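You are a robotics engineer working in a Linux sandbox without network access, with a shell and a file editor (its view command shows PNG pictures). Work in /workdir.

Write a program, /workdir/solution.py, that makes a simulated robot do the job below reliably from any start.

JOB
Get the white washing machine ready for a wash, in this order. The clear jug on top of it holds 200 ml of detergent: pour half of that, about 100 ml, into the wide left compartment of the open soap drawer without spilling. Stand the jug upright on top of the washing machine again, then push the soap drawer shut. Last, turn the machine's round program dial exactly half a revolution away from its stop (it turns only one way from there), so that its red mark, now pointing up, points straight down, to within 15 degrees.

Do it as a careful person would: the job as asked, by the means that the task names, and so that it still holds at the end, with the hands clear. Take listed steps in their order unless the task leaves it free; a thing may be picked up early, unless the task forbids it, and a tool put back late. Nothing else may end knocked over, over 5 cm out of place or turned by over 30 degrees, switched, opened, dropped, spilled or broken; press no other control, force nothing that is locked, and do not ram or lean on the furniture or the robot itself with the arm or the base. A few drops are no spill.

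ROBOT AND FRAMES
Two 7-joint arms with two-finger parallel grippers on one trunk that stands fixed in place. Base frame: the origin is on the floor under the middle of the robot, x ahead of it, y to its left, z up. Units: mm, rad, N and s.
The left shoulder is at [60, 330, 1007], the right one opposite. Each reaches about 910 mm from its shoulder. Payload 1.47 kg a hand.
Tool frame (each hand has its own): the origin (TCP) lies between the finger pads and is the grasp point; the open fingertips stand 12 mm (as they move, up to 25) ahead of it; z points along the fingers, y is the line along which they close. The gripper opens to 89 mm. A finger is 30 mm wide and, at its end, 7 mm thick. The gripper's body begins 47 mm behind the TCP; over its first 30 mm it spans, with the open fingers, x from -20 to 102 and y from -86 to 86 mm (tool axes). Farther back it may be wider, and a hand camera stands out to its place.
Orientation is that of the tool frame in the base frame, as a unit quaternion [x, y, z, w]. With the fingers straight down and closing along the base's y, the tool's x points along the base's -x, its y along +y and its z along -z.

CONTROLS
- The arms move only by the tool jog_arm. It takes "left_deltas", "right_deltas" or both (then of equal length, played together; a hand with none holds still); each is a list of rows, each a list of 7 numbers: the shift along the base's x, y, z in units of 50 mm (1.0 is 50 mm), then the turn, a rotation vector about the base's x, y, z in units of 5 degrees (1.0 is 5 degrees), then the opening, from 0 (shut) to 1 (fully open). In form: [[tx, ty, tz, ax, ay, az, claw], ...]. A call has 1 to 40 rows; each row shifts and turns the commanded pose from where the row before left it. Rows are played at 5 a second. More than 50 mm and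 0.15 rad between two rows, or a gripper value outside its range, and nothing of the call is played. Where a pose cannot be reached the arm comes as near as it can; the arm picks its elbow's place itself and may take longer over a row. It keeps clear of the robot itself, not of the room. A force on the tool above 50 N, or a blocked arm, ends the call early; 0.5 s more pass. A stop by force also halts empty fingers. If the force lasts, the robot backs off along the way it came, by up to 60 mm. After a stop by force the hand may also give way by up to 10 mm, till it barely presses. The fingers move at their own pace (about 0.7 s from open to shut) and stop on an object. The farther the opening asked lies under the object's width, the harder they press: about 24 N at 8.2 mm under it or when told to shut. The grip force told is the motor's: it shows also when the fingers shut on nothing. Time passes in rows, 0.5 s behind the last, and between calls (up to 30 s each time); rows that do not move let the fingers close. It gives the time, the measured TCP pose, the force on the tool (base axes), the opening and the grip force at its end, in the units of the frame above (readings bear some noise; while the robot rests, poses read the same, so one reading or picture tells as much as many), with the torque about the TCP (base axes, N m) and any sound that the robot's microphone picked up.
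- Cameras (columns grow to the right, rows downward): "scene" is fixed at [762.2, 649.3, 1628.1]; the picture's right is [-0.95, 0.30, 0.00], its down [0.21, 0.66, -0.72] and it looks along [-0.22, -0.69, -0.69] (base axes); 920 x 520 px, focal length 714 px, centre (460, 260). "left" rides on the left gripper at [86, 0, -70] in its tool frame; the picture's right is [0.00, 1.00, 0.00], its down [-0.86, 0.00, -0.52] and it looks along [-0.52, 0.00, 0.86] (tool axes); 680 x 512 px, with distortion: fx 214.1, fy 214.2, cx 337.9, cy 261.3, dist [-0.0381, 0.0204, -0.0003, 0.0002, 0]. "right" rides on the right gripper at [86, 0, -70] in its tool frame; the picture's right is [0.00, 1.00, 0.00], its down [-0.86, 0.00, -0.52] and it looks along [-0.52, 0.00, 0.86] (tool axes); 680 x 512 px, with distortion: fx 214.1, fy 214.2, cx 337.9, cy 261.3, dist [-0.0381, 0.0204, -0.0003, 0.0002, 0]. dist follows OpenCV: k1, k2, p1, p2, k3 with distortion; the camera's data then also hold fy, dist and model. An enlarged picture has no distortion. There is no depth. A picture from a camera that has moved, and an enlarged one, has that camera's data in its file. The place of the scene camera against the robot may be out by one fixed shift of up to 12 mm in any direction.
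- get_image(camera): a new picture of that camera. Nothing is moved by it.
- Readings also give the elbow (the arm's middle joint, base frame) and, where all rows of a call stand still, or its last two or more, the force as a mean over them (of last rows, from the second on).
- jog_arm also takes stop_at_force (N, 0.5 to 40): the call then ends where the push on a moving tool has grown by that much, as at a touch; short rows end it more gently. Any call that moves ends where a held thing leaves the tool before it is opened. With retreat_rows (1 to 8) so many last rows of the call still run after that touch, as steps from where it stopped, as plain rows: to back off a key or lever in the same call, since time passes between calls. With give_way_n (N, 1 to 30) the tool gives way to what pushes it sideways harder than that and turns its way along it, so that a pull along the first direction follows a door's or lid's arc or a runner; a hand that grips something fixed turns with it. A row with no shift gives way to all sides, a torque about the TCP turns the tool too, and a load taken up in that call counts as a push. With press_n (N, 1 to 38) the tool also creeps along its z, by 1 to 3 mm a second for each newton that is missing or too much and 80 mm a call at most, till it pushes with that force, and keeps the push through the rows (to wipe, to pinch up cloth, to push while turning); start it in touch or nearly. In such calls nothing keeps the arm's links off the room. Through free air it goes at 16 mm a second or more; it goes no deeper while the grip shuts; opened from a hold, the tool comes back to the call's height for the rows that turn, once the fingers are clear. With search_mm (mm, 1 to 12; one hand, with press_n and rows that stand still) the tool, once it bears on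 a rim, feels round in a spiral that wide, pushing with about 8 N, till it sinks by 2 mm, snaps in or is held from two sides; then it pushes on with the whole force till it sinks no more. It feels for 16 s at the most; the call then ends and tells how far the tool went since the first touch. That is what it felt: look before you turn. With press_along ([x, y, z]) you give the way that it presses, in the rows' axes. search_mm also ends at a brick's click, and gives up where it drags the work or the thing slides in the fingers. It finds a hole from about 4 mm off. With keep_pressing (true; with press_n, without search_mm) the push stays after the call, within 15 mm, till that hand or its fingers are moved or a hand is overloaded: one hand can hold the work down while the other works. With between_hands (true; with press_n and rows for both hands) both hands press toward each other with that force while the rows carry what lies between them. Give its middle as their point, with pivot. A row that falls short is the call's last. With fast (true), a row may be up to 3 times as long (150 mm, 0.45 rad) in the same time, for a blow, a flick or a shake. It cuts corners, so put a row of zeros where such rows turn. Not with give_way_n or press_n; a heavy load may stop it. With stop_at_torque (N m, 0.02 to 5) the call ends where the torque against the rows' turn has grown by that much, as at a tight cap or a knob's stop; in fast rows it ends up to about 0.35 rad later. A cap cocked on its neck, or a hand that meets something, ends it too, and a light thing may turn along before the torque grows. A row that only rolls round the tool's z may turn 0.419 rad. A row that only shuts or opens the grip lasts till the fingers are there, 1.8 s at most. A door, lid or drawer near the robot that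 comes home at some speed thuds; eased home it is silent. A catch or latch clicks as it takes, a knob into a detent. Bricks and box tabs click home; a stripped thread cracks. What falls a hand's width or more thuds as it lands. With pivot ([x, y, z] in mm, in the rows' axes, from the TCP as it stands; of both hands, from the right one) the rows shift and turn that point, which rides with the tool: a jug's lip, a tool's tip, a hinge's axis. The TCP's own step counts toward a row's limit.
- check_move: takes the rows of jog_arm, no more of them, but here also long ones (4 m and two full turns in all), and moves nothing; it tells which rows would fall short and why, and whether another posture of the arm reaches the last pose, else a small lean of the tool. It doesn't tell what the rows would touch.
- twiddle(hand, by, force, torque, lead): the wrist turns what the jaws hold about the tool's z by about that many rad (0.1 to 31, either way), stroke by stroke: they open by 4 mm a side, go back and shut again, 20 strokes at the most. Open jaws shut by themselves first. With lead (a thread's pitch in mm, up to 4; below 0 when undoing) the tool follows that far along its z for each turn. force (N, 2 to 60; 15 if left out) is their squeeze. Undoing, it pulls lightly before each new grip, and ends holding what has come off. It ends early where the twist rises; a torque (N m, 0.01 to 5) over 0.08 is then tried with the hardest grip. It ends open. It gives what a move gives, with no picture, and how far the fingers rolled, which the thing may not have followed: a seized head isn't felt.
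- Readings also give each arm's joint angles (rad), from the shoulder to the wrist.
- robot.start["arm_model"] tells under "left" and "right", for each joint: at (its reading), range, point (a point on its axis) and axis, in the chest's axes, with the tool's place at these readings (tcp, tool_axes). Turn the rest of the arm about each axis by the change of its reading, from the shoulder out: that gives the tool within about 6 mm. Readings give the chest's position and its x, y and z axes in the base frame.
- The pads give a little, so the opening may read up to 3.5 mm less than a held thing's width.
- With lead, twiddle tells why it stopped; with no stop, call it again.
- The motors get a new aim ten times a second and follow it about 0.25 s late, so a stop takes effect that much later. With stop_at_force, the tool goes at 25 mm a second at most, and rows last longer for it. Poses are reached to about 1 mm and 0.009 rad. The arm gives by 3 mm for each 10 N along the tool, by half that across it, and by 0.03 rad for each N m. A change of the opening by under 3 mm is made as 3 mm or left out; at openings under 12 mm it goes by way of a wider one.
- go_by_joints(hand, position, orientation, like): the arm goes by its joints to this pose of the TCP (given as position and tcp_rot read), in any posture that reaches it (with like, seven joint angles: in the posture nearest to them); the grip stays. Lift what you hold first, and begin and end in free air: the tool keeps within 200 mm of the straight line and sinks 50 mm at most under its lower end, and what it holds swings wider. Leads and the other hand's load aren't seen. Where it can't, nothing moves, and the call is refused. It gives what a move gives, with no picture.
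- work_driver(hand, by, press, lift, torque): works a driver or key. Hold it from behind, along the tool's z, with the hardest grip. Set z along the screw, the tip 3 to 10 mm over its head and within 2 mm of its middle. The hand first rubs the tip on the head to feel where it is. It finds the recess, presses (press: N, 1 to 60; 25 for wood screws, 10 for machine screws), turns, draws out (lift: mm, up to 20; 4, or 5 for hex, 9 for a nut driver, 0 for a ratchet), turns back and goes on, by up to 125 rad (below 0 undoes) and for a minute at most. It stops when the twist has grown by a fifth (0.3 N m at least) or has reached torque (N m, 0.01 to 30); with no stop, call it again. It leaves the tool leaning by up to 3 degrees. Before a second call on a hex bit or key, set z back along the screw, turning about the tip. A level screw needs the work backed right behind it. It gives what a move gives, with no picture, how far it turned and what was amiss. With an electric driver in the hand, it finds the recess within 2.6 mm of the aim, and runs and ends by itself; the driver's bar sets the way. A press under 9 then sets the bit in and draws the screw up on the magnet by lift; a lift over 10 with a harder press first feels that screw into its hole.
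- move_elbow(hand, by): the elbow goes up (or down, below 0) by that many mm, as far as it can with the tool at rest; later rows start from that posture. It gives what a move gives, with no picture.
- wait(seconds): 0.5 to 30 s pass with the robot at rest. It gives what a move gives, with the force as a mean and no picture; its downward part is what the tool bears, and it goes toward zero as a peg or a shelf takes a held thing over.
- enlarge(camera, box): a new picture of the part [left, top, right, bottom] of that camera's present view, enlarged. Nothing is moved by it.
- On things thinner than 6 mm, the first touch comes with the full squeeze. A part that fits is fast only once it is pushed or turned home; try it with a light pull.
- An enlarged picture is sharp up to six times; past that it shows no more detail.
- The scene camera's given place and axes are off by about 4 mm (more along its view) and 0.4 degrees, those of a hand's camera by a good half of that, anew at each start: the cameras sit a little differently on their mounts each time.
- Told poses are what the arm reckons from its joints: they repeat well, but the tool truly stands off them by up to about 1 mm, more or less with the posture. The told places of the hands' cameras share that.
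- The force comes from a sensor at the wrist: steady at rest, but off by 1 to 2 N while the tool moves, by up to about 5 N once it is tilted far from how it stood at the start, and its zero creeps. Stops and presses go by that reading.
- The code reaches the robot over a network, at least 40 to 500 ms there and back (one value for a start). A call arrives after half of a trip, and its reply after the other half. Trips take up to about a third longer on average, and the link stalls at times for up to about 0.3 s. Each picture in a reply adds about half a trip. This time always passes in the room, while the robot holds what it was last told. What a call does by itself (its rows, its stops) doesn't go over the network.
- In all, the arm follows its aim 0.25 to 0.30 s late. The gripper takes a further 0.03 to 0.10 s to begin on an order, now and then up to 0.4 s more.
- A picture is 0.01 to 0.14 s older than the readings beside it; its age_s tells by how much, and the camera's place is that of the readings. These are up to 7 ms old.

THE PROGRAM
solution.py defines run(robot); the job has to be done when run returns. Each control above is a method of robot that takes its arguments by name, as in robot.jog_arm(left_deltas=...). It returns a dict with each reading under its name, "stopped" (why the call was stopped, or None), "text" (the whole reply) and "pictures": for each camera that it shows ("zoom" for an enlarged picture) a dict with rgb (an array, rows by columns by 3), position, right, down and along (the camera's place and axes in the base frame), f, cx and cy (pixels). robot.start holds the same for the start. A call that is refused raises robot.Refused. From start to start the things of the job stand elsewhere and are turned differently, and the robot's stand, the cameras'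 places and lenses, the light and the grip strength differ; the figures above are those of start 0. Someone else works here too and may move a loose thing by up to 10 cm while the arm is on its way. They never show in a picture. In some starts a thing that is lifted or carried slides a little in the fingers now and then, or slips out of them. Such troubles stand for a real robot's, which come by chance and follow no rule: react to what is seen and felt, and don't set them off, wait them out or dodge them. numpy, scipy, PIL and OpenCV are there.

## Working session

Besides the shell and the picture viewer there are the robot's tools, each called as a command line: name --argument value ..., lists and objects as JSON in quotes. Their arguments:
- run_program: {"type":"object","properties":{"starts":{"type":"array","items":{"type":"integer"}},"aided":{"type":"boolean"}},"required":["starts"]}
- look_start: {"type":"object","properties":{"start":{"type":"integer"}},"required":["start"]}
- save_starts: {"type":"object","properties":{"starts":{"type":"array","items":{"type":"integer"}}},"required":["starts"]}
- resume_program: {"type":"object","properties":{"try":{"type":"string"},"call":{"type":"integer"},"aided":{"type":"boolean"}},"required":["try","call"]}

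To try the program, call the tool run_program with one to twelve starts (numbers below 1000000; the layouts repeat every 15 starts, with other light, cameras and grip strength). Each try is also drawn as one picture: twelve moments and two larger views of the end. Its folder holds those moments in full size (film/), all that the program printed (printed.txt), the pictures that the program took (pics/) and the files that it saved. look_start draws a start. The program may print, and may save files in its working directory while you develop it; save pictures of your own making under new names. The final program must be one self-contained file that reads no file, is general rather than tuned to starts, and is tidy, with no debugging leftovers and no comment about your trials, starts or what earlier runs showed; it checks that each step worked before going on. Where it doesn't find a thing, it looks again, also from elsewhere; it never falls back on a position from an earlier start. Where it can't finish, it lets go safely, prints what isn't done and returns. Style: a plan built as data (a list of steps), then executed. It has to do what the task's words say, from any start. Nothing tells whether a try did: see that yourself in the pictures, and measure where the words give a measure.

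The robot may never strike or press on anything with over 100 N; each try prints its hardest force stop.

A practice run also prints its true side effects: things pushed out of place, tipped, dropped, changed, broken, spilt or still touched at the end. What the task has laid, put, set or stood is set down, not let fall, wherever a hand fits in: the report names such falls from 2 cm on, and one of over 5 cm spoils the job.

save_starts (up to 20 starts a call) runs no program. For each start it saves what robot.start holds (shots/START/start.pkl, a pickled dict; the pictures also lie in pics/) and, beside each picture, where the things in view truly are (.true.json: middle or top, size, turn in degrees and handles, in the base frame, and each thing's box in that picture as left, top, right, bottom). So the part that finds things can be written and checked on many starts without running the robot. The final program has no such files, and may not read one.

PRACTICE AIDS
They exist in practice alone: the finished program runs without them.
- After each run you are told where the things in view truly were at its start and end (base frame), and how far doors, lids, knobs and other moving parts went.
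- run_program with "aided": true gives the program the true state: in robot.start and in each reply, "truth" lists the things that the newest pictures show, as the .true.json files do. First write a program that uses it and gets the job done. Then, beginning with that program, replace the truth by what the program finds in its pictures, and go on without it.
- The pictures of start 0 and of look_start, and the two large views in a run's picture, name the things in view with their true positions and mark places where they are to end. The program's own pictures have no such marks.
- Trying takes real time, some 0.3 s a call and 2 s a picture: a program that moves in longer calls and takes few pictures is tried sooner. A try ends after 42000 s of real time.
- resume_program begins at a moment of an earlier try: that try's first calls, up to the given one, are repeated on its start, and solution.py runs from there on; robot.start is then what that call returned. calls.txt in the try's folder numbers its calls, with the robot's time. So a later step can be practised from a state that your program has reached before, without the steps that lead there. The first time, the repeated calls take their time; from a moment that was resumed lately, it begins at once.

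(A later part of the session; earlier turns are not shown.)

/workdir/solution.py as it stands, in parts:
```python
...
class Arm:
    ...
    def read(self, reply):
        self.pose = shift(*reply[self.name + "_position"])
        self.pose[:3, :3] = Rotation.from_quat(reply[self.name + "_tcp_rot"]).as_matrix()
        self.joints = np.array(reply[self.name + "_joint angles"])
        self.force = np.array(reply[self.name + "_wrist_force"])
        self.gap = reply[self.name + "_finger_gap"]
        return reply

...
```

run_program --starts '[0]' --aided true

```text
start 0: the program crashed; ended at 38 s after 19 calls; force stops 0; side effects: none; picture: runs/009_start0/film.png
truly, at the start (base frame, mm): water jug middle [816.0, 8.0, 925.0], turned -177.0 degrees; washing machine soap drawer middle [537.0, 35.0, 770.0], slid to 160.0 (shut 0.0, open 200.0); washing machine top top [895.0, -150.0, 850.0], turned -90.0 degrees; washing machine program dial middle [606.0, -145.0, 776.0], turned to 0.0 degrees (shut 0.0, open 315.0); washing machine power button middle [614.0, -300.0, 760.0], slid to -0.0 (shut 0.0, open 2.0)
truly, at the end (base frame, mm): water jug middle [816.0, 8.0, 925.0], turned -177.0 degrees; washing machine soap drawer middle [537.0, 35.0, 770.0], slid to 160.0 (shut 0.0, open 200.0); washing machine program dial middle [606.0, -145.0, 776.0], turned to 0.0 degrees (shut 0.0, open 315.0); small spray bottle middle [950.0, 0.0, 962.0], turned -90.0 degrees; small spray bottle trigger middle [950.0, 30.0, 1030.0], turned to -0.0 degrees (shut 0.0, open 20.0); sponge middle [850.0, -200.0, 866.0]; towel warmer button middle [782.0, 300.0, 868.0], slid to -0.0 (shut 0.0, open 3.0); fabric softener middle [1090.0, -140.0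, 981.0], turned -100.0 degrees; washing machine power button middle [614.0, -300.0, 760.0], slid to -0.0 (shut 0.0, open 2.0); lid middle [1090.0, -140.0, 1098.0], turned -100.0 degrees; towel warmer middle [940.0, 390.0, 925.0], turned -90.0 degrees; towel warmer lid middle [939.0, 390.0, 1021.0], turned to -0.0 degrees (shut 0.0, open 95.0)
truly, parts that move: washing machine soap drawer slides from 0 (shut) to 200 (open) mm: 160 at the start, 160 to 160 on the way, 160 at the end; washing machine program dial turns from 0 (shut) to 315 (open) degrees: 0 at the start, 0 to 0 on the way, 0 at the end; washing machine power button slides from 0 (shut) to 2 (open) mm: -0 at the start, -0 to -0 on the way, -0 at the end; small spray bottle trigger turns from 0 (shut) to 20 (open) degrees: -0 at the start, -0 to -0 on the way, -0 at the end; towel warmer button slides from 0 (shut) to 3 (open) mm: -0 at the start, -0 to -0 on the way, -0 at the end; washing machine start button slides from 0 (shut) to 2 (open) mm: -0 at the start, -0 to -0 on the way, -0 at the end; towel warmer lid turns from 0 (shut) to 95 (open) degrees: -0 at the start, -0 to -0 on the way, -0 at the end
survey (np.float64(0.8435810966437134), np.int64(0), array([ 0.93, -0.29, -0.1 ,  2.08, -0.46,  0.86,  0.78]))
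plan right (np.float64(0.5580812941168231), np.int64(4), array([ 0.5 ,  0.1 , -0.53,  1.94,  1.47,  1.42, -2.01])) bearing 180
Traceback (most recent call last):
  File "solution.py", line 444, in run
    try: job(robot)
         ~~~^^^^^^^
  File "solution.py", line 486, in job
    held('open');a.set_opening(0.0);held('shut')
    ~~~~^^^^^^^^
  File "solution.py", line 485, in held
    print(f"{tag:9s} t={robot.last['time_s']:.0f} centre off {d.round(0)} tilt {t['tilt']}/{tilt_of(nom):.1f} yaw {t['yaw']}/{yaw_of(nom):.0f} gap {a.gap} F {a.force} q {a.joints}")
                        ~~~~~~~~~~^^^^^^^^^^
KeyError: 'time_s'
```

```bash
cd /workdir; d=$(ls -d runs/* | tail -1); head -20 $d/printed.txt | cut -c1-200
```

```text
survey (np.float64(0.8435810966437134), np.int64(0), array([ 0.93, -0.29, -0.1 ,  2.08, -0.46,  0.86,  0.78]))
plan right (np.float64(0.5580812941168231), np.int64(4), array([ 0.5 ,  0.1 , -0.53,  1.94,  1.47,  1.42, -2.01])) bearing 180
Traceback (most recent call last):
  File "solution.py", line 444, in run
    try: job(robot)
         ~~~^^^^^^^
  File "solution.py", line 486, in job
    held('open');a.set_opening(0.0);held('shut')
    ~~~~^^^^^^^^
  File "solution.py", line 485, in held
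    print(f"{tag:9s} t={robot.last['time_s']:.0f} centre off {d.round(0)} tilt {t['tilt']}/{tilt_of(nom):.1f} yaw {t['yaw']}/{yaw_of(nom):.0f} gap {a.gap} F {a.force} q {a.joints}")
                        ~~~~~~~~~~^^^^^^^^^^
KeyError: 'time_s'
```

```bash
cd /workdir; ls; wc -l src/*.py work/*.py; cat src/a_head.py
```

```text
pics
runs
shots
solution.py
src
start0
work
  116 src/a_head.py
  183 src/b_arm.py
   71 src/c_paths.py
   43 src/d_view.py
   89 work/base.py
  109 work/dev_aided.py
   13 work/ikfit.py
   27 work/kin.py
   35 work/lib.py
   19 work/m1.py
   29 work/m2.py
   15 work/m3.py
   41 work/m4.py
   15 work/overview.py
   18 work/plan_test.py
   16 work/reach.py
   12 work/tile.py
  851 total
"""Ready a washing machine: dose detergent, stand the jug back, shut the drawer, set the dial.

Lengths are in mm and angles in degrees (joint angles in rad). A pose is a 4 x 4 matrix.
Machine frame: origin on the floor under the middle of the front panel, x into the machine.
Jug frame: origin in the middle of its foot, z up its axis, x toward its handle.
"""
import itertools

import cv2
import numpy as np
from scipy import ndimage
from scipy.optimize import least_squares
from scipy.spatial.transform import Rotation

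X, Y, Z = np.eye(3)

# The job.
DOSE_ML = 100.0
DIAL_GOAL = 180.0

# The make of the washing machine, in its own frame; the drawer's x counts from its panel's face.
TOP_Z, HALF_WIDTH, DEPTH = 850.0, 298.0, 550.0
TRAY_Z, TRAY_FRONT = 812.5, 21.0
TRAY_WALLS = (100.2, 142.2, 186.5, 272.8)
PANEL_Z, PANEL_THICK, PANEL_Y = 819.0, 18.0, (85.0, 295.0)
LEDGE_Z, LEDGE_OUT, LEDGE_Y = 766.0, 26.0, (130.0, 250.0)
DIAL_Y, DIAL_Z, DIAL_HEIGHT = 5.0, 776.0, 21.5

# The make of the jug, in its own frame.
JUG_HEIGHT, FOOT_RADIUS, RIM_RADIUS, JUG_WALL, JUG_FLOOR = 150.0, 44.0, 50.8, 1.5, 4.0
BAR_X, BAR_RADIUS = 90.5, 6.0
HANDLE = np.array([(50, 131), (78, 127.5), (86, 123), (90, 115), (90.5, 106), (90.5, 70),
                   (88.5, 62), (83, 56), (76, 52.5), (47, 41)], float)


class Unfinished(Exception):
    """A step could not be done or could not be confirmed."""


# ---------------------------------------------------------------------------------- geometry

def shift(x=0.0, y=0.0, z=0.0):
    pose = np.eye(4)
    pose[:3, 3] = x, y, z
    return pose


def turn(axis, degrees):
    pose = np.eye(4)
    pose[:3, :3] = Rotation.from_rotvec(np.radians(degrees) * np.asarray(axis)).as_matrix()
    return pose


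def aim(heading, pitch, roll=0.0):
    """Tool orientation: fingers toward a heading, pitched down, camera on top at roll 0."""
    return turn(Z, heading) @ turn(Y, 90 + pitch) @ turn(Z, 180 + roll)


def apply(pose, points):
    return np.asarray(points, float) @ pose[:3, :3].T + pose[:3, 3]


def wrap(degrees):
    return (degrees + 180.0) % 360.0 - 180.0


def yaw_of(pose):
    return np.degrees(np.arctan2(pose[1, 0], pose[0, 0]))


def tilt_of(pose):
    return np.degrees(np.arccos(np.clip(pose[2, 2], -1, 1)))


def rotation_between(a, b):
    return Rotation.from_matrix(b[:3, :3] @ a[:3, :3].T).as_rotvec()


def apart(a, b):
    """Distance and angle between two poses."""
    return np.linalg.norm(b[:3, 3] - a[:3, 3]), np.degrees(np.linalg.norm(rotation_between(a, b)))


def blend(a, b, shares):
    """Poses at these shares of the straight way from a to b."""
    shares = np.asarray(shares, float)[:, None]
    poses = np.tile(np.eye(4), (len(shares), 1, 1))
    poses[:, :3, :3] = Rotation.from_rotvec(shares * rotation_between(a, b)).as_matrix() @ a[:3, :3]
    poses[:, :3, 3] = a[:3, 3] + shares * (b[:3, 3] - a[:3, 3])
    return poses


def route(stops, mm, degrees):
    """Small steps through the stops, without the first stop."""
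    poses = []
    for a, b in zip(stops, stops[1:]):
        distance, angle = apart(a, b)
        count = int(np.ceil(max(distance / mm, angle / degrees, 1)))
        poses.extend(blend(a, b, np.arange(1, count + 1) / count))
    return poses


def ring(radius, z, count=48):
    angles = np.linspace(0, 2 * np.pi, count, endpoint=False)
    return np.c_[radius * np.cos(angles), radius * np.sin(angles), np.full(count, z)]


def jug_radius(z):
    return FOOT_RADIUS + (RIM_RADIUS - FOOT_RADIUS) * z / JUG_HEIGHT


def box_distance(points, boxes):
    """Distance of each point from the nearest of the boxes, given as (low corner, high corner)."""
    points = points[..., None, :]
    outside = np.maximum(np.maximum(boxes[:, 0] - points, points - boxes[:, 1]), 0)
    return np.sqrt((outside ** 2).sum(-1).min(-1))
```

```bash
cd /workdir; cat src/b_arm.py
```

```text
# -------------------------------------------------------------------------------------- arms

# Spheres (x, y, z, radius) round the hand in the tool frame, and the robot's own stand.
HAND_SPHERES = np.array([(0, 0, -247, 56), (0, 0, -200, 50), (0, 0, -160, 52), (0, 0, -115, 52),
                         (0, 0, -85, 45), (0, 45, -60, 22), (0, -45, -60, 22), (86, 0, -75, 28),
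                         (60, 0, -110, 20), (-40, 0, -96, 26)], float)
STAND = np.array([[(-200, -460, 0), (175, 460, 740)], [(-145, -45, 0), (-55, 45, 1900)]], float)


class Arm:
    """One arm: its readings, its moves and a model that foresees how it follows a path."""

    def __init__(self, robot, name):
        self.robot, self.name = robot, name
        self.side = 1.0 if name == "left" else -1.0
        model = robot.start["arm_model"][name]
        chest = np.array(robot.start["chest position"], float)
        self.zero = np.array(model["at"])
        self.low, self.high = np.array(model["range"]).T
        self.points = np.array(model["point"]) + chest
        self.axes = np.array(model["axis"]) / np.linalg.norm(model["axis"], axis=1)[:, None]
        self.tool = shift(*(model["tcp"] + chest))
        self.tool[:3, :3] = np.array(model["tool_axes"]).T
        self.read(robot.start)
        self.opening = 1.0 if self.gap > 60 else 0.0

    def read(self, reply):
        self.pose = shift(*reply[self.name + "_position"])
        self.pose[:3, :3] = Rotation.from_quat(reply[self.name + "_tcp_rot"]).as_matrix()
        self.joints = np.array(reply[self.name + "_joint angles"])
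        self.force = np.array(reply[self.name + "_wrist_force"])
        self.gap = reply[self.name + "_finger_gap"]
        return reply

    def rows(self, poses):
        return [[*map(float, (b[:3, 3] - a[:3, 3]) / 50), *map(float, np.degrees(rotation_between(a, b)) / 5),
                 self.opening] for a, b in zip([self.pose, *poses], poses)]

    def play(self, poses, **options):
        """Play the poses as rows; returns why the arm was stopped, or None."""
        for first in range(0, len(poses), 40):
            part = route([self.pose, poses[first]], 45, 8)[:-1] + list(poses[first:first + 40])
            for chunk in filter(None, (part[:-40], part[-40:])):
                reply = self.read(self.robot.jog_arm(**{self.name + "_deltas": self.rows(chunk)}, **options))
                if reply["stopped"]:
                    return reply["stopped"]
        return None

    def follow(self, poses):
        """Play the poses in free air and make sure that the hand got there."""
        stopped = self.play(poses)
        distance, angle = apart(self.pose, poses[-1])
        if stopped or distance > 8 or angle > 3:
            raise Unfinished(f"the {self.name} hand did not get where it was sent ({stopped or 'out of reach'})")

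    def move(self, *stops, mm=35.0, degrees=7.0):
        self.follow(route([self.pose, *stops], mm, degrees))

    def set_opening(self, opening):
        self.opening = opening
        self.play([self.pose] * 5)

    def forward(self, joints):
        """Tool poses, joint points and joint axes for a batch of postures."""
        rot, origin = np.tile(np.eye(3), (len(joints), 1, 1)), np.zeros((len(joints), 3))
        points, axes = [], []
        for point, axis, angle in zip(self.points, self.axes, (joints - self.zero).T):
            points.append(rot @ point + origin)
            axes.append(rot @ axis)
            skew = np.cross(np.eye(3), axis)
            rot = rot @ (np.eye(3) + np.sin(angle)[:, None, None] * skew
                         + (1 - np.cos(angle))[:, None, None] * (skew @ skew))
            origin = points[-1] - rot @ point
        poses = np.tile(np.eye(4), (len(joints), 1, 1))
        poses[:, :3, :3], poses[:, :3, 3] = rot, origin
        return poses @ self.tool, np.stack(points, 1), np.stack(axes, 1)

    def solve(self, goals, joints, rounds):
        """Least-motion inverse kinematics, as the arm's own; returns postures and which arrived."""
        for left in range(rounds, -1, -1):
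            poses, points, axes = self.forward(joints)
            error = np.c_[(goals[:, :3, 3] - poses[:, :3, 3]) / 300,
                          np.cross(poses[:, :3, :3], goals[:, :3, :3], axis=1).sum(2) / 2]
            if not left:
                facing = np.einsum("nij,nij->n", poses[:, :3, :3], goals[:, :3, :3]) > 2
                return joints, facing & (np.linalg.norm(error, axis=1) < 0.006)
            jacobian = np.concatenate([np.cross(axes, poses[:, None, :3, 3] - points) / 300, axes], 2)
            gram = jacobian.transpose(0, 2, 1) @ jacobian + 1e-3 * np.eye(6)
            step = (jacobian @ np.linalg.solve(gram, error[..., None]))[..., 0]
            step /= np.maximum(1, np.abs(step).max(1, keepdims=True) / 0.4)
            joints = np.clip(joints + step, self.low, self.high)

    def spheres(self, joints):
        """Centres and radii of spheres round the links and the hand; the upper arm comes first."""
        poses, points, _ = self.forward(joints)
        shoulder, elbow, wrist = points[:, 1], points[:, 3], points[:, 5]
        links = [(shoulder + elbow) / 2, elbow, (2 * elbow + wrist) / 3, (elbow + 2 * wrist) / 3, wrist]
        hand = HAND_SPHERES[:, :3] @ poses[:, :3, :3].transpose(0, 2, 1) + poses[:, None, :3, 3]
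        return np.concatenate([np.stack(links, 1), hand], 1), np.r_[85, 100, 80, 60, 80, HAND_SPHERES[:, 3]]

    def ease(self, joints, room):
        """How easy each posture is: 1 with ample room and joint travel, 0 or less where it is unfit."""
        centres, radii = self.spheres(joints)
        base = self.points[0]
        column = np.array([[(*(base[:2] - 45), 700), (*(base[:2] + 45), base[2] + 40)]])
        clear = np.minimum((room.distance(centres, self) - radii).min(1),
                           (box_distance(centres[:, 3:], column) - radii[3:]).min(1) - 25)
        travel = np.minimum(joints - self.low, self.high - joints).min(1)
        bent = joints[:, 3] - 0.6
        return np.minimum.reduce([(clear - 4) / 25, (travel - 0.1) / 0.45, bent / 0.55, np.ones(len(joints))])

    def foresee(self, paths, joints, room):
        """Follow a batch of paths from these postures; returns the last postures and the least ease."""
        joints, least = joints.copy(), self.ease(joints, room)
        for goals in paths.transpose(1, 0, 2, 3):
            live = np.flatnonzero(least > 0)
            if not len(live):
                break
            new, arrived = self.solve(goals[live], joints[live], 3)
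            calm = (0.7 - np.abs(new - joints[live]).max(1)) / 0.35
            least[live] = np.where(arrived, np.minimum.reduce([least[live], calm, self.ease(new, room)]), -1)
            joints[live] = new
        return joints, least

    def can_follow(self, path, room):
        path = np.array(route([self.pose, *path], 30, 8))
        return self.foresee(path[None], self.joints[None], room)[1][0] > 0

    def best_start(self, paths, merits, room, tries=40):
        """Choose a path and the posture to begin it in; returns (score, path's index, posture) or None."""
        paths = [route([path[0], *path], 30, 8) for path in paths]
        length = max(map(len, paths))
        paths = np.array([path + path[-1:] * (length - len(path)) for path in paths])
        index = np.repeat(np.arange(len(paths)), tries)
        seeds = np.random.default_rng(0).uniform(0.8 * self.low + 0.2 * self.high,
                                                 0.2 * self.low + 0.8 * self.high, (len(index), 7))
        joints, arrived = self.solve(paths[index, 0], seeds, 25)
        index, joints = index[arrived], joints[arrived]
        if not len(index):
            return None
        least = self.foresee(paths[index], joints, room)[1]
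        for share in np.linspace(0.1, 0.9, 9):
            least[self.ease(self.joints + share * (joints - self.joints), room) < -0.6] = -1
        score = np.sqrt(np.maximum(least, 0)) + np.array(merits)[index] - 0.02 * np.abs(joints - self.joints).sum(1)
        score[least <= 0] = -np.inf
        best = np.argmax(score)
        return (score[best], index[best], joints[best]) if least[best] > 0 else None

    def swing(self, pose, posture):
        """Go by the joints through free air."""
        reply = self.read(self.robot.go_by_joints(
            hand=self.name, position=pose[:3, 3].tolist(), like=posture.tolist(),
            orientation=Rotation.from_matrix(pose[:3, :3]).as_quat().tolist()))
        if reply["stopped"] or apart(self.pose, pose)[0] > 10:
            raise Unfinished(f"the {self.name} arm did not reach its posture")


class Room:
    """What the arms keep clear of: the machine, what stands on and beside it, and the robot itself."""

    def __init__(self, machine, slide, things=()):
        self.machine, self.slide, self.things = machine, slide, list(things)

    def furniture(self):
        """The machine with the furniture in line with it, and the drawer's tray, panel and ledge."""
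        face = -self.slide
        return np.array([[(0, -2000, 0), (DEPTH, 2000, TOP_Z)],
                         [(face, TRAY_WALLS[0], 730), (0, TRAY_WALLS[-1], TRAY_Z)],
                         [(face, PANEL_Y[0], 720), (face + PANEL_THICK, PANEL_Y[1], PANEL_Z)],
                         [(face - LEDGE_OUT, LEDGE_Y[0], 745), (face, LEDGE_Y[1], LEDGE_Z)]])

    def distance(self, points, arm):
        keep_out = [[(-90, -2000, 0), (0, 2000, 680)],
                    [(20, -2000, 0), (DEPTH, -HALF_WIDTH - 10, 1130)],
                    [(50, HALF_WIDTH + 250, 0), (DEPTH, 2000, 980)],
                    [(140, HALF_WIDTH + 60, 0), (DEPTH, 2000, 1060)],
                    [(310, -2000, 1230), (DEPTH, 2000, 2000)]]
        boxes = np.array([*self.furniture(), *keep_out, *self.things], float)
        other = np.array([[(-150, -arm.side * 480 - 220, 700), (270, -arm.side * 480 + 220, 1500)]])
        return np.minimum(box_distance(apply(np.linalg.inv(self.machine), points), boxes),
                          box_distance(points, np.concatenate([STAND, other])))
```

```bash
cd /workdir; cat src/c_paths.py src/d_view.py; cat work/dev_aided.py
```

```text
# ------------------------------------------------------------------------------------- paths

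GRIP_Z, CARRY_LIFT, LAST_TILT = 95.0, 50.0, 86.0
LIP = np.array([-RIM_RADIUS, 0.0, JUG_HEIGHT])
JUG_SKIN = np.vstack([ring(jug_radius(z), z, 24) for z in np.linspace(0, JUG_HEIGHT, 31)])


def handle_grip(side, swing, pitch):
    """Tool pose in the jug frame with one finger through the handle; swing 90 is square to it."""
    return shift(BAR_X, 0, GRIP_Z) @ aim(side * (swing - 180), pitch) @ shift(z=-4)


def gate(room, pose):
    """The pose carried up into the free air before the machine, where the arm may swing."""
    x, y, _ = apply(np.linalg.inv(room.machine), pose[:3, 3])
    free = pose.copy()
    free[:3, 3] = apply(room.machine, (min(x, -40), np.clip(y, -60, 280), 1130))
    return free


def way_in(room, grip):
    """Stops from the free air to a grip: gate, high and near looking places, mouth, grip."""
    near = shift(z=15) @ grip @ shift(z=-85)
    high = shift(z=90) @ grip @ shift(z=-110)
    return [gate(room, high), high, near, grip @ shift(z=-50), grip]


class PourPath:
    """The jug's poses while it tips over the wide compartment, its handle toward a bearing."""

    def __init__(self, room, bearing):
        self.room, self.bearing = room, bearing
        middle = ((TRAY_FRONT - room.slide) / 2 - 8, (TRAY_WALLS[2] + TRAY_WALLS[3]) / 2, 0)
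        self.spot = middle + 12 * turn(Z, bearing)[:3, 0]
        self.tilts = np.arange(0.0, LAST_TILT + 1, 2)
        boxes, heights = room.furniture(), []
        for tilt in self.tilts:
            skin = apply(self.placed(tilt, 0.0), JUG_SKIN)[:, None]
            over = ((skin[..., :2] > boxes[:, 0, :2] - 12) & (skin[..., :2] < boxes[:, 1, :2] + 12)).all(-1)
            heights.append((boxes[:, 1, 2] - skin[..., 2])[over].max() + 14)
        margin = np.interp(self.tilts, (0, 50, 66), (TOP_Z + CARRY_LIFT + JUG_HEIGHT - heights[0], 25, 0))
        self.heights = np.maximum.accumulate((heights + margin)[::-1])[::-1]

    def placed(self, tilt, height):
        return shift(*self.spot[:2], height) @ turn(Z, self.bearing) @ turn(Y, -tilt) @ shift(*-LIP)

    def at(self, tilt):
        return self.room.machine @ self.placed(tilt, np.interp(tilt, self.tilts, self.heights))

    def between(self, first, last, step):
        count = int(np.ceil(abs(last - first) / step)) + 1
        return [self.at(tilt) for tilt in np.linspace(first, last, count + 1)[1:]]


def jug_errands(room, jug):
    """Ways to take the jug by its handle and tip it over the drawer: (grip, pour, path, merit)."""
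    pours = [PourPath(room, bearing) for bearing in (70, 90, 115, 145, 180, 215, 245, 270, 290)]
    errands = []
    for side, swing, pitch in itertools.product((1, -1), (80, 70, 60), (12, 24)):
        grip = handle_grip(side, swing, pitch)
        if abs(wrap(yaw_of(jug) + side * (swing - 180))) > 115:
            continue
        for pour in pours:
            if abs(wrap(pour.bearing + side * (swing - 180))) > 100:
                continue
            carried = route([jug, shift(z=CARRY_LIFT) @ jug, pour.at(0)], 30, 8) + pour.between(0, LAST_TILT, 8)
            merit = -0.008 * (pour.heights[-6] - TRAY_Z) - 0.01 * (80 - swing)
            errands.append((grip, pour, way_in(room, jug @ grip) + [pose @ grip for pose in carried], merit))
    return errands


# ----------------------------------------------------------------------------------- cameras

class View:
    """A picture with its camera's place and lens."""

    def __init__(self, picture):
        self.rgb = np.asarray(picture["rgb"])
        self.pose = shift(*picture["position"])
        self.pose[:3, :3] = np.array([picture["right"], picture["down"], picture["along"]]).T
        self.focal = np.array([picture["f"], picture.get("fy", picture["f"])], float)
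        self.centre = np.array([picture["cx"], picture["cy"]], float)
        self.bend = picture["dist"][:2] if picture.get("dist") is not None else (0.0, 0.0)
        self.size = np.array(self.rgb.shape[1::-1])

    def project(self, points, pose=None):
        pose = self.pose if pose is None else pose
        local = (np.asarray(points, float) - pose[:3, 3]) @ pose[:3, :3]
        flat = local[..., :2] / np.maximum(local[..., 2:], 1.0)
        r2 = np.minimum((flat ** 2).sum(-1, keepdims=True), 4.0)
        return self.centre + self.focal * flat * (1 + self.bend[0] * r2 + self.bend[1] * r2 ** 2)


class Eyes:
    """Takes pictures, whole or enlarged round given points."""

    def __init__(self, robot, arms):
        self.robot, self.arms = robot, arms
        self.lenses = {name: View(picture) for name, picture in robot.start["pictures"].items()}
        self.mounts = {name: np.linalg.inv(arm.pose) @ self.lenses[name].pose for name, arm in arms.items()}

    def whole(self, camera):
        return View(self.robot.get_image(camera=camera)["pictures"][camera])

    def close_up(self, camera, points):
        lens = self.lenses[camera]
        pose = self.arms[camera].pose @ self.mounts[camera] if camera in self.arms else lens.pose
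        pixels = lens.project(points, pose)
        low = np.clip(pixels.min(0), 0, lens.size - 60)
        high = np.clip(pixels.max(0), low + 60, lens.size)
        box = [int(value) for value in (*low, *high)]
        return View(self.robot.enlarge(camera=camera, box=box)["pictures"]["zoom"])

import pickle
np.set_printoptions(precision=2,suppress=True,linewidth=200)
class Spy:
    def __init__(s,robot): s.r=robot;s.start=robot.start;s.Refused=robot.Refused;s.last=robot.start;s.log=[];s.tag='';s.truth={}
    def note(s,r):
        for t in r.get('truth') or []: s.truth[t['name']]=t
    def __getattr__(s,n):
        def f(**k):
            r=getattr(s.r,n)(**k);s.last=r
            for l in r['text'].split('\n'):
                if any(w in l for w in ('sound','heard','short','stopp','left the','click','thud')): print('   >>',n,l[:200])
            for c,p in r['pictures'].items():
                s.note(r)
                q=dict(p);q['rgb']=cv2.imencode('.png',p['rgb'])[1]
                s.log.append(dict(tag=s.tag,cam=k.get('camera'),pic=q,truth=r.get('truth'),read={a:b for a,b in r.items() if a not in('pictures','truth','text')}))
            return r
        return f
def true_jug(t):
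    T=shift(*t['centre'])@turn(Z,t['yaw'])@turn(Y,-t['tilt'])@shift(-22.5,0,-75);return T
def jug_box(jug,m=15): return apply(jug,[(x,y,z) for x in(-51-m,97+m) for y in(-51-m,51+m) for z in(-m,150+m)])
def park(arm):
    arm.move(shift(170,arm.side*480,1170)@turn(Y,180)@turn(Z,arm.side*60))
def weigh(robot,arm,n=10):
    w=[];p=arm.pose.copy()
    for i in range(n):
        arm.play([shift(z=4)@p,p,p,p,p]);w.append(robot.wait(seconds=0.8)[arm.name+'_mean force'][2])
    return np.mean(w),np.std(w)/np.sqrt(n)
def run(robot):
    robot=Spy(robot);robot.note(robot.start)
    try: job(robot)
    finally: pickle.dump(robot.log,open('log.pkl','wb'))
def job(robot):
    arms={n:Arm(robot,n) for n in('left','right')};eyes=Eyes(robot,arms)
    def tj():
        return true_jug(robot.truth['water jug'])
    top=robot.truth['washing machine top']['top']
    room=Room(shift(top[0]-279,top[1]),160,[[(295,105,0),(375,220,1120)],[(200,-95,0),(270,-5,885)],[(400,-250,0),(520,80,1160)]])
    for a in arms.values(): park(a)
    robot.tag='scene';eyes.whole('scene');jug=tj()
    robot.tag='scene_jug';eyes.close_up('scene',jug_box(jug,50))
    drawer_box=apply(room.machine,[(x,y,z) for x in(-200,30) for y in(65,315) for z in(760,850)])
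    robot.tag='scene_drawer';eyes.close_up('scene',drawer_box)
    a=arms['right']
    jx,jy,_=apply(np.linalg.inv(room.machine),jug[:3,3])
    p1=room.machine@shift(-170,150,1000)@aim(15,55);p2=room.machine@shift(jx-130,jy-30,1090)@aim(15,40)
    r=a.best_start([[gate(room,p1),p1,p2,gate(room,p2)]],[0],room);print('survey',r)
    a.swing(gate(room,p1),r[2]);a.move(p1)
    robot.tag='drawer';eyes.close_up('right',drawer_box)
    a.move(p2);robot.tag='top';eyes.whole('right');jug=tj()
    robot.tag='jug_far';eyes.close_up('right',jug_box(jug,40));a.move(gate(room,p2))
    for attempt in range(3):
        E=jug_errands(room,jug)
        R=[(a.best_start([e[2] for e in E],[e[3] for e in E],room),a) for a in arms.values()] if E else []
        R=[x for x in R if x[0]]
        if not R: print('NO PLAN');return
        r,a=max(R,key=lambda x:x[0][0]);grip,pour,path,_=E[r[1]]
        print('plan',a.name,r,'bearing',pour.bearing)
        o=arms['left' if a.name=='right' else 'right']
        if abs(o.pose[1,3])<400:
            pk=shift(170,o.side*480,1170)@turn(Y,180)@turn(Z,o.side*60);o.swing(pk,o.best_start([[pk,pk]],[0],room)[2])
        a.swing(path[0],r[2]);a.opening=36/89
        a.move(path[1]);robot.tag='jug_high';eyes.close_up(a.name,jug_box(jug,30))
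        if apart(tj(),jug)[0]>6: print('MOVED at high',tj()[:3,3]-jug[:3,3],yaw_of(tj())-yaw_of(jug));jug=tj();a.move(path[0]);continue
        a.move(path[2]);robot.tag='jug_near';eyes.close_up(a.name,jug_box(jug,20))
        if apart(tj(),jug)[0]>6: print('MOVED at near',tj()[:3,3]-jug[:3,3],yaw_of(tj())-yaw_of(jug));jug=tj();a.move(path[1],path[0]);continue
        break
    a.move(path[3],path[4],mm=10)
    def held(tag):
        robot.tag=tag;nom=a.pose@np.linalg.inv(grip);eyes.close_up(a.name,jug_box(nom,12));t=robot.truth['water jug']
        d=apply(np.linalg.inv(nom),t['centre'])-(22.5,0,75)
        print(f"{tag:9s} t={robot.last['time_s']:.0f} centre off {d.round(0)} tilt {t['tilt']}/{tilt_of(nom):.1f} yaw {t['yaw']}/{yaw_of(nom):.0f} gap {a.gap} F {a.force} q {a.joints}")
    held('open');a.set_opening(0.0);held('shut')
    a.move(shift(z=CARRY_LIFT)@jug@grip,mm=8);held('lifted')
    a.follow([p@grip for p in route([shift(z=CARRY_LIFT)@jug,pour.at(0)],15,4)]);held('up0')
    w0=weigh(robot,a);held('up0b');print('W0',w0)
    first=76+int(abs(jug[0,3])*7+robot.start['left_position'][2]*10)%4
    for tilt in (first,first+3):
        a.follow([p@grip for p in pour.between(0,58,2.5)]);held('t58')
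        a.follow([p@grip for p in pour.between(58,70,1)+pour.between(70,tilt,0.4)]);robot.wait(seconds=4);held('tmax')
        a.follow([p@grip for p in pour.between(tilt,58,1.5)+pour.between(58,0,2.5)]);robot.wait(seconds=1);held('up1')
        w=weigh(robot,a);print('POUR',tilt,'ml',(w[0]-w0[0])/0.0098,w[1]/0.0098)
    a.follow([p@grip for p in route([pour.at(0),shift(z=CARRY_LIFT)@jug],15,4)]);held('back')
    print('down',a.play(route([a.pose,shift(z=-15)@jug@grip],5,2),stop_at_force=3.0),a.pose[2,3]-(jug@grip)[2,3]);held('down')
    a.set_opening(36/89);held('free')
    a.move(path[3],path[2],mm=12);robot.tag='stood';eyes.close_up(a.name,jug_box(jug,20));a.move(path[1],path[0])
    pk=shift(170,a.side*480,1170)@turn(Y,180)@turn(Z,a.side*60);a.swing(pk,a.best_start([[pk,pk]],[0],room)[2])
    robot.tag='scene_jug2';eyes.close_up('scene',jug_box(jug,50))
    # drawer
    shut=Room(room.machine,0,room.things);paths=[]
    for h,pi in itertools.product((-30,0,30),(25,40)):
        o=aim(h,pi);tip=apply(o,[(x,y,24.5) for x in(-15,15) for y in(-7,7)]);tip=tip[tip[:,0].argmax()]
        at=lambda x,z=0:room.machine@shift(x-tip[0],190-tip[1],806-tip[2]+z)@o
        paths.append([gate(room,at(-200)),at(-190,90),at(-185),at(-6),at(-70),at(-150,130),gate(room,at(-150))])
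    R=[(a.best_start(paths,[0]*6,shut),a) for a in arms.values()];print([x[0] for x in R]);r,a=max([x for x in R if x[0]],key=lambda x:x[0][0]);p=paths[r[1]]
    a.swing(p[0],r[2]);a.opening=0.0;a.move(p[1]);robot.tag='filled';eyes.close_up(a.name,drawer_box);a.move(p[2])
    for q in route([p[2],p[3]],45,5): a.play(route([a.pose,q],8,2));print('push',a.pose[0,3]-p[3][0,3],a.force)
    print(a.play(route([a.pose,shift(x=20)@p[3]],2,2),stop_at_force=20.0),a.pose[0,3]-p[3][0,3],a.force)
    a.move(p[4],p[5]);robot.tag='shutd';eyes.close_up(a.name,drawer_box);print(robot.truth.get('washing machine soap drawer'));a.move(p[6])
    # dial
    dial=room.machine@shift(0,DIAL_Y,DIAL_Z);at=lambda x,roll:dial@shift(x)@aim(0,0,roll)
    paths=[[gate(room,at(-130,r0+90)),at(-130,r0+90),at(-90,r0),at(-26,r0),at(-26,r0+90),at(-26,r0+180),at(-90,r0+180),at(-130,r0+90)] for r0 in(-90,)]
    R=[(b.best_start(paths,[0],shut),b) for b in arms.values()];print([x[0] for x in R]);r,b=max([x for x in R if x[0]],key=lambda x:x[0][0]);p=paths[r[1]]
    if b is not a: pk=shift(170,a.side*480,1170)@turn(Y,180)@turn(Z,a.side*60);a.swing(pk,a.best_start([[pk,pk]],[0],room)[2])
    a=b;a.swing(p[0],r[2]);a.opening=0.85;a.move(p[1]);dbox=apply(dial,[(x,y,z) for x in(-22,0) for y in(-45,45) for z in(-45,45)])
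    robot.tag='dial0';eyes.close_up(a.name,dbox);a.move(p[2]);robot.tag='dial1';eyes.close_up(a.name,dbox);a.move(p[3],mm=10);a.set_opening(0.0);print('dial gap',a.gap,a.force)
    for k in range(1,7):
        a.play(route([a.pose,at(-26,-90+30*k)],5,4));print(k,a.force,robot.last[a.name+'_wrist_torque'],a.gap)
    a.set_opening(0.85);a.move(p[6]);robot.tag='dial2';eyes.close_up(a.name,dbox);a.move(p[7]);robot.tag='dial3';eyes.close_up(a.name,dbox)
```

```bash
cd /workdir; python3 - <<'E'
s=open('work/dev_aided.py').read()
s=s.replace("r=getattr(s.r,n)(**k);s.last=r","r=getattr(s.r,n)(**k)\n            if 'time_s' in r: s.last=r")
open('work/dev_aided.py','w').write(s)
E
cat src/{a_head,b_arm,c_paths,d_view}.py work/dev_aided.py > solution.py; python3 -c "import ast;ast.parse(open('solution.py').read())"
```

```text
(no output)
```

run_program --starts '[0]' --aided true

```text
start 0: the program crashed; ended at 281 s after 125 calls; force stops 0; side effects: none; picture: runs/010_start0/film.png
truly, at the start (base frame, mm): water jug middle [816.0, 8.0, 925.0], turned -177.0 degrees; washing machine soap drawer middle [537.0, 35.0, 770.0], slid to 160.0 (shut 0.0, open 200.0); washing machine top top [895.0, -150.0, 850.0], turned -90.0 degrees; washing machine program dial middle [606.0, -145.0, 776.0], turned to 0.0 degrees (shut 0.0, open 315.0); washing machine power button middle [614.0, -300.0, 760.0], slid to -0.0 (shut 0.0, open 2.0)
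truly, at the end (base frame, mm): water jug middle [811.0, 10.0, 925.0], turned 177.0 degrees; washing machine soap drawer middle [697.0, 35.0, 770.0], slid to -0.0 (shut 0.0, open 200.0); washing machine top top [895.0, -150.0, 850.0], turned -90.0 degrees; washing machine program dial middle [606.0, -145.0, 776.0], turned to 0.0 degrees (shut 0.0, open 315.0)
truly, parts that move: washing machine soap drawer slides from 0 (shut) to 200 (open) mm: 160 at the start, -0 to 160 on the way, -0 at the end; washing machine program dial turns from 0 (shut) to 315 (open) degrees: 0 at the start, 0 to 0 on the way, 0 at the end; washing machine power button slides from 0 (shut) to 2 (open) mm: -0 at the start, -0 to -0 on the way, -0 at the end; small spray bottle trigger turns from 0 (shut) to 20 (open) degrees: -0 at the start, -0 to -0 on the way, -0 at the end; towel warmer button slides from 0 (shut) to 3 (open) mm: -0 at the start, -0 to -0 on the way, -0 at the end; washing machine start button slides from 0 (shut) to 2 (open) mm: -0 at the start, -0 to -0 on the way, -0 at the end; towel warmer lid turns from 0 (shut) to 95 (open) degrees: -0 at the start, -0 to -0 on the way, -0 at the end; washing machine door turns from 0 (shut) to 130 (open) degrees: 0 at the start, 0 to 0 on the way, 0 at the end
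16907354
back      t=235 centre off [ 4. -4. -8.] tilt 7/0.2 yaw -175.0/-177 gap 11.6 F [ 1.3  0.8 -6. ] q [ 0.42  0.9  -0.43  1.17  1.79  1.39 -1.97]
   >> jog_arm stopped in row 10 (right hand): the force on the tool changed by as much as was asked; the commanded pose now lies on the row's line, as far along as the tool got
down stopped in row 10 (right hand): the force on the tool changed by as much as was asked; the commanded pose now lies on the row's line, as far along as the tool got 12.768353236729013
down      t=239 centre off [ 2. -4. -7.] tilt 7/0.2 yaw -175.0/-177 gap 11.6 F [ 1.5  1.  -4.4] q [ 0.4   0.96 -0.4   1.16  1.8   1.39 -2.03]
free      t=242 centre off [  4.  -2. -13.] tilt 0/0.1 yaw 177.0/-177 gap 35.9 F [ 1.1  1.  -3.9] q [ 0.4   0.96 -0.4   1.16  1.8   1.39 -2.03]
[(np.float64(0.8366972266012407), np.int64(5), array([ 1.74, -0.2 , -0.5 ,  1.96, -0.95,  1.6 ,  1.87])), (np.float64(0.9230780824839081), np.int64(3), array([ 0.27, -0.41,  0.7 ,  2.17, -0.6 ,  0.86,  1.3 ]))]
push -134.59009699828698 [-1.3 -0.2  1.5]
push -89.49009699828696 [-2.  -0.2  1.1]
push -44.190096998287004 [-1.5 -0.4  1.7]
push 0.009903001713041704 [-2.   0.   1.2]
   >> jog_arm heard: click
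   >> jog_arm stopped in row 11 (right hand): the force on the tool changed by as much as was asked; the commanded pose now lies on the row's line, as far along as the tool got
stopped in row 11 (right hand): the force on the tool changed by as much as was asked; the commanded pose now lies on the row's line, as far along as the tool got 6.409903001713019 [-2.5 -0.9  2. ]
{'name': 'washing machine soap drawer', 'centre': [697.0, 35.0, 770.0], 'handles': [[592.0, 40.0, 751.0]], 'moves': 'slides', 'axis': [-1.0, 0.0, 0.0], 'now': -0.0, 'shut_open': [0.0, 200.0]}
[None, None]
Traceback (most recent call last):
  File "solution.py", line 445, in run
    try: job(robot)
         ~~~^^^^^^^
  File "solution.py", line 517, in job
    R=[(b.best_start(paths,[0],shut),b) for b in arms.values()];print([x[0] for x in R]);r,b=max([x for x in R if x[0]],key=lambda x:x[0][0]);p=paths[r[1]]
                                                                                             ~~~^^^^^^^^^^^^^^^^^^^^^^^^^^^^^^^^^^^^^^^^^^^^^
ValueError: max() iterable argument is empty
```

```bash
cd /workdir; head -40 runs/010_start0/printed.txt | cut -c1-260; ls runs/010_start0/pics | head -80 | tr '\n' ' '
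```

```text
survey (np.float64(0.8436610966437135), np.int64(0), array([ 0.93, -0.29, -0.1 ,  2.08, -0.46,  0.86,  0.78]))
plan right (np.float64(0.5594212941168231), np.int64(4), array([ 0.5 ,  0.1 , -0.53,  1.94,  1.47,  1.42, -2.01])) bearing 180
open      t=40 centre off [ 0. -0. -0.] tilt 0/0.2 yaw -177.0/-177 gap 36.5 F [ 1.3  0.8 -3.6] q [ 0.39  0.96 -0.38  1.18  1.8   1.37 -2.05]
shut      t=44 centre off [ 2. -1. -1.] tilt 0/0.6 yaw -178.0/-177 gap 11.6 F [-0.1  0.2 -1.4] q [ 0.39  0.96 -0.38  1.18  1.8   1.37 -2.06]
lifted    t=47 centre off [ 2. -0. -2.] tilt 2/0.7 yaw -177.0/-177 gap 11.6 F [ 1.2  1.  -6.9] q [ 0.41  0.91 -0.42  1.15  1.78  1.39 -1.96]
up0       t=53 centre off [ 2. -2. -7.] tilt 7/0.2 yaw -176.0/180 gap 11.6 F [ 1.   1.  -6.4] q [ 0.87 -0.13 -0.2   2.51  2.11  0.84 -2.51]
up0b      t=91 centre off [ 4. -2. -7.] tilt 7/0.3 yaw -176.0/180 gap 11.6 F [ 1.   0.8 -6.6] q [ 0.86 -0.13 -0.18  2.51  2.11  0.84 -2.52]
W0 (np.float64(-6.670999999999999), np.float64(0.021929432277193163))
t58       t=98 centre off [ 3. -3. -7.] tilt 61/58.1 yaw -172.0/179 gap 11.6 F [ 0.9  1.1 -7.1] q [ 0.79  0.06 -0.27  2.34  1.72  1.1  -1.33]
tmax      t=110 centre off [ 2. -3. -7.] tilt 79/76.3 yaw -171.0/-179 gap 11.6 F [ 0.8  1.2 -7.2] q [ 0.8   0.24 -0.39  2.18  1.67  1.31 -1.01]
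up1       t=122 centre off [ 3. -3. -6.] tilt 8/0.2 yaw -178.0/180 gap 11.6 F [ 1.   1.  -6.2] q [ 0.88 -0.13 -0.21  2.52  2.11  0.84 -2.51]
POUR 76 ml 62.95918367346939 1.022446942846964
t58       t=166 centre off [ 2. -4. -7.] tilt 61/58.1 yaw -176.0/-180 gap 11.6 F [ 1.1  0.9 -6.7] q [ 0.8   0.07 -0.29  2.33  1.71  1.11 -1.33]
tmax      t=180 centre off [ 1. -3. -7.] tilt 82/79.2 yaw -170.0/178 gap 11.6 F [ 1.   1.2 -6.7] q [ 0.8   0.27 -0.4   2.15  1.66  1.33 -0.95]
up1       t=191 centre off [ 2. -4. -6.] tilt 8/0.2 yaw -178.0/-180 gap 11.6 F [ 1.2  0.9 -5.8] q [ 0.89 -0.13 -0.22  2.52  2.1   0.84 -2.52]
POUR 79 ml 97.04081632653049 1.994369416907354
back      t=235 centre off [ 4. -4. -8.] tilt 7/0.2 yaw -175.0/-177 gap 11.6 F [ 1.3  0.8 -6. ] q [ 0.42  0.9  -0.43  1.17  1.79  1.39 -1.97]
   >> jog_arm stopped in row 10 (right hand): the force on the tool changed by as much as was asked; the commanded pose now lies on the row's line, as far along as the tool got
down stopped in row 10 (right hand): the force on the tool changed by as much as was asked; the commanded pose now lies on the row's line, as far along as the tool got 12.768353236729013
down      t=239 centre off [ 2. -4. -7.] tilt 7/0.2 yaw -175.0/-177 gap 11.6 F [ 1.5  1.  -4.4] q [ 0.4   0.96 -0.4   1.16  1.8   1.39 -2.03]
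free      t=242 centre off [  4.  -2. -13.] tilt 0/0.1 yaw 177.0/-177 gap 35.9 F [ 1.1  1.  -3.9] q [ 0.4   0.96 -0.4   1.16  1.8   1.39 -2.03]
[(np.float64(0.8366972266012407), np.int64(5), array([ 1.74, -0.2 , -0.5 ,  1.96, -0.95,  1.6 ,  1.87])), (np.float64(0.9230780824839081), np.int64(3), array([ 0.27, -0.41,  0.7 ,  2.17, -0.6 ,  0.86,  1.3 ]))]
push -134.59009699828698 [-1.3 -0.2  1.5]
push -89.49009699828696 [-2.  -0.2  1.1]
push -44.190096998287004 [-1.5 -0.4  1.7]
push 0.009903001713041704 [-2.   0.   1.2]
   >> jog_arm heard: click
   >> jog_arm stopped in row 11 (right hand): the force on the tool changed by as much as was asked; the commanded pose now lies on the row's line, as far along as the tool got
stopped in row 11 (right hand): the force on the tool changed by as much as was asked; the commanded pose now lies on the row's line, as far along as the tool got 6.409903001713019 [-2.5 -0.9  2. ]
{'name': 'washing machine soap drawer', 'centre': [697.0, 35.0, 770.0], 'handles': [[592.0, 40.0, 751.0]], 'moves': 'slides', 'axis': [-1.0, 0.0, 0.0], 'now': -0.0, 'shut_open': [0.0, 200.0]}
[None, None]
Traceback (most recent call last):
  File "solution.py", line 445, in run
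    try: job(robot)
         ~~~^^^^^^^
  File "solution.py", line 517, in job
000_left.json 000_left.png 000_right.json 000_right.png 000_scene.json 000_scene.png 004_scene.json 004_scene.png 005_zoom.json 005_zoom.png 006_zoom.json 006_zoom.png 010_zoom.json 010_zoom.png 013_right.json 013_right.png 014_zoom.json 014_zoom.png 019_zoom.json 019_zoom.png 022_zoom.json 022_zoom.png 024_zoom.json 024_zoom.png 027_zoom.json 027_zoom.png 029_zoom.json 029_zoom.png 032_zoom.json 032_zoom.png 059_zoom.json 059_zoom.png 062_zoom.json 062_zoom.png 066_zoom.json 066_zoom.png 070_zoom.json 070_zoom.png 097_zoom.json 097_zoom.png 101_zoom.json 101_zoom.png 105_zoom.json 105_zoom.png 130_zoom.json 130_zoom.png 133_zoom.json 133_zoom.png 135_zoom.json 135_zoom.png 137_zoom.json 137_zoom.png 141_zoom.json 141_zoom.png 144_zoom.json 144_zoom.png 154_zoom.json 154_zoom.png 
```

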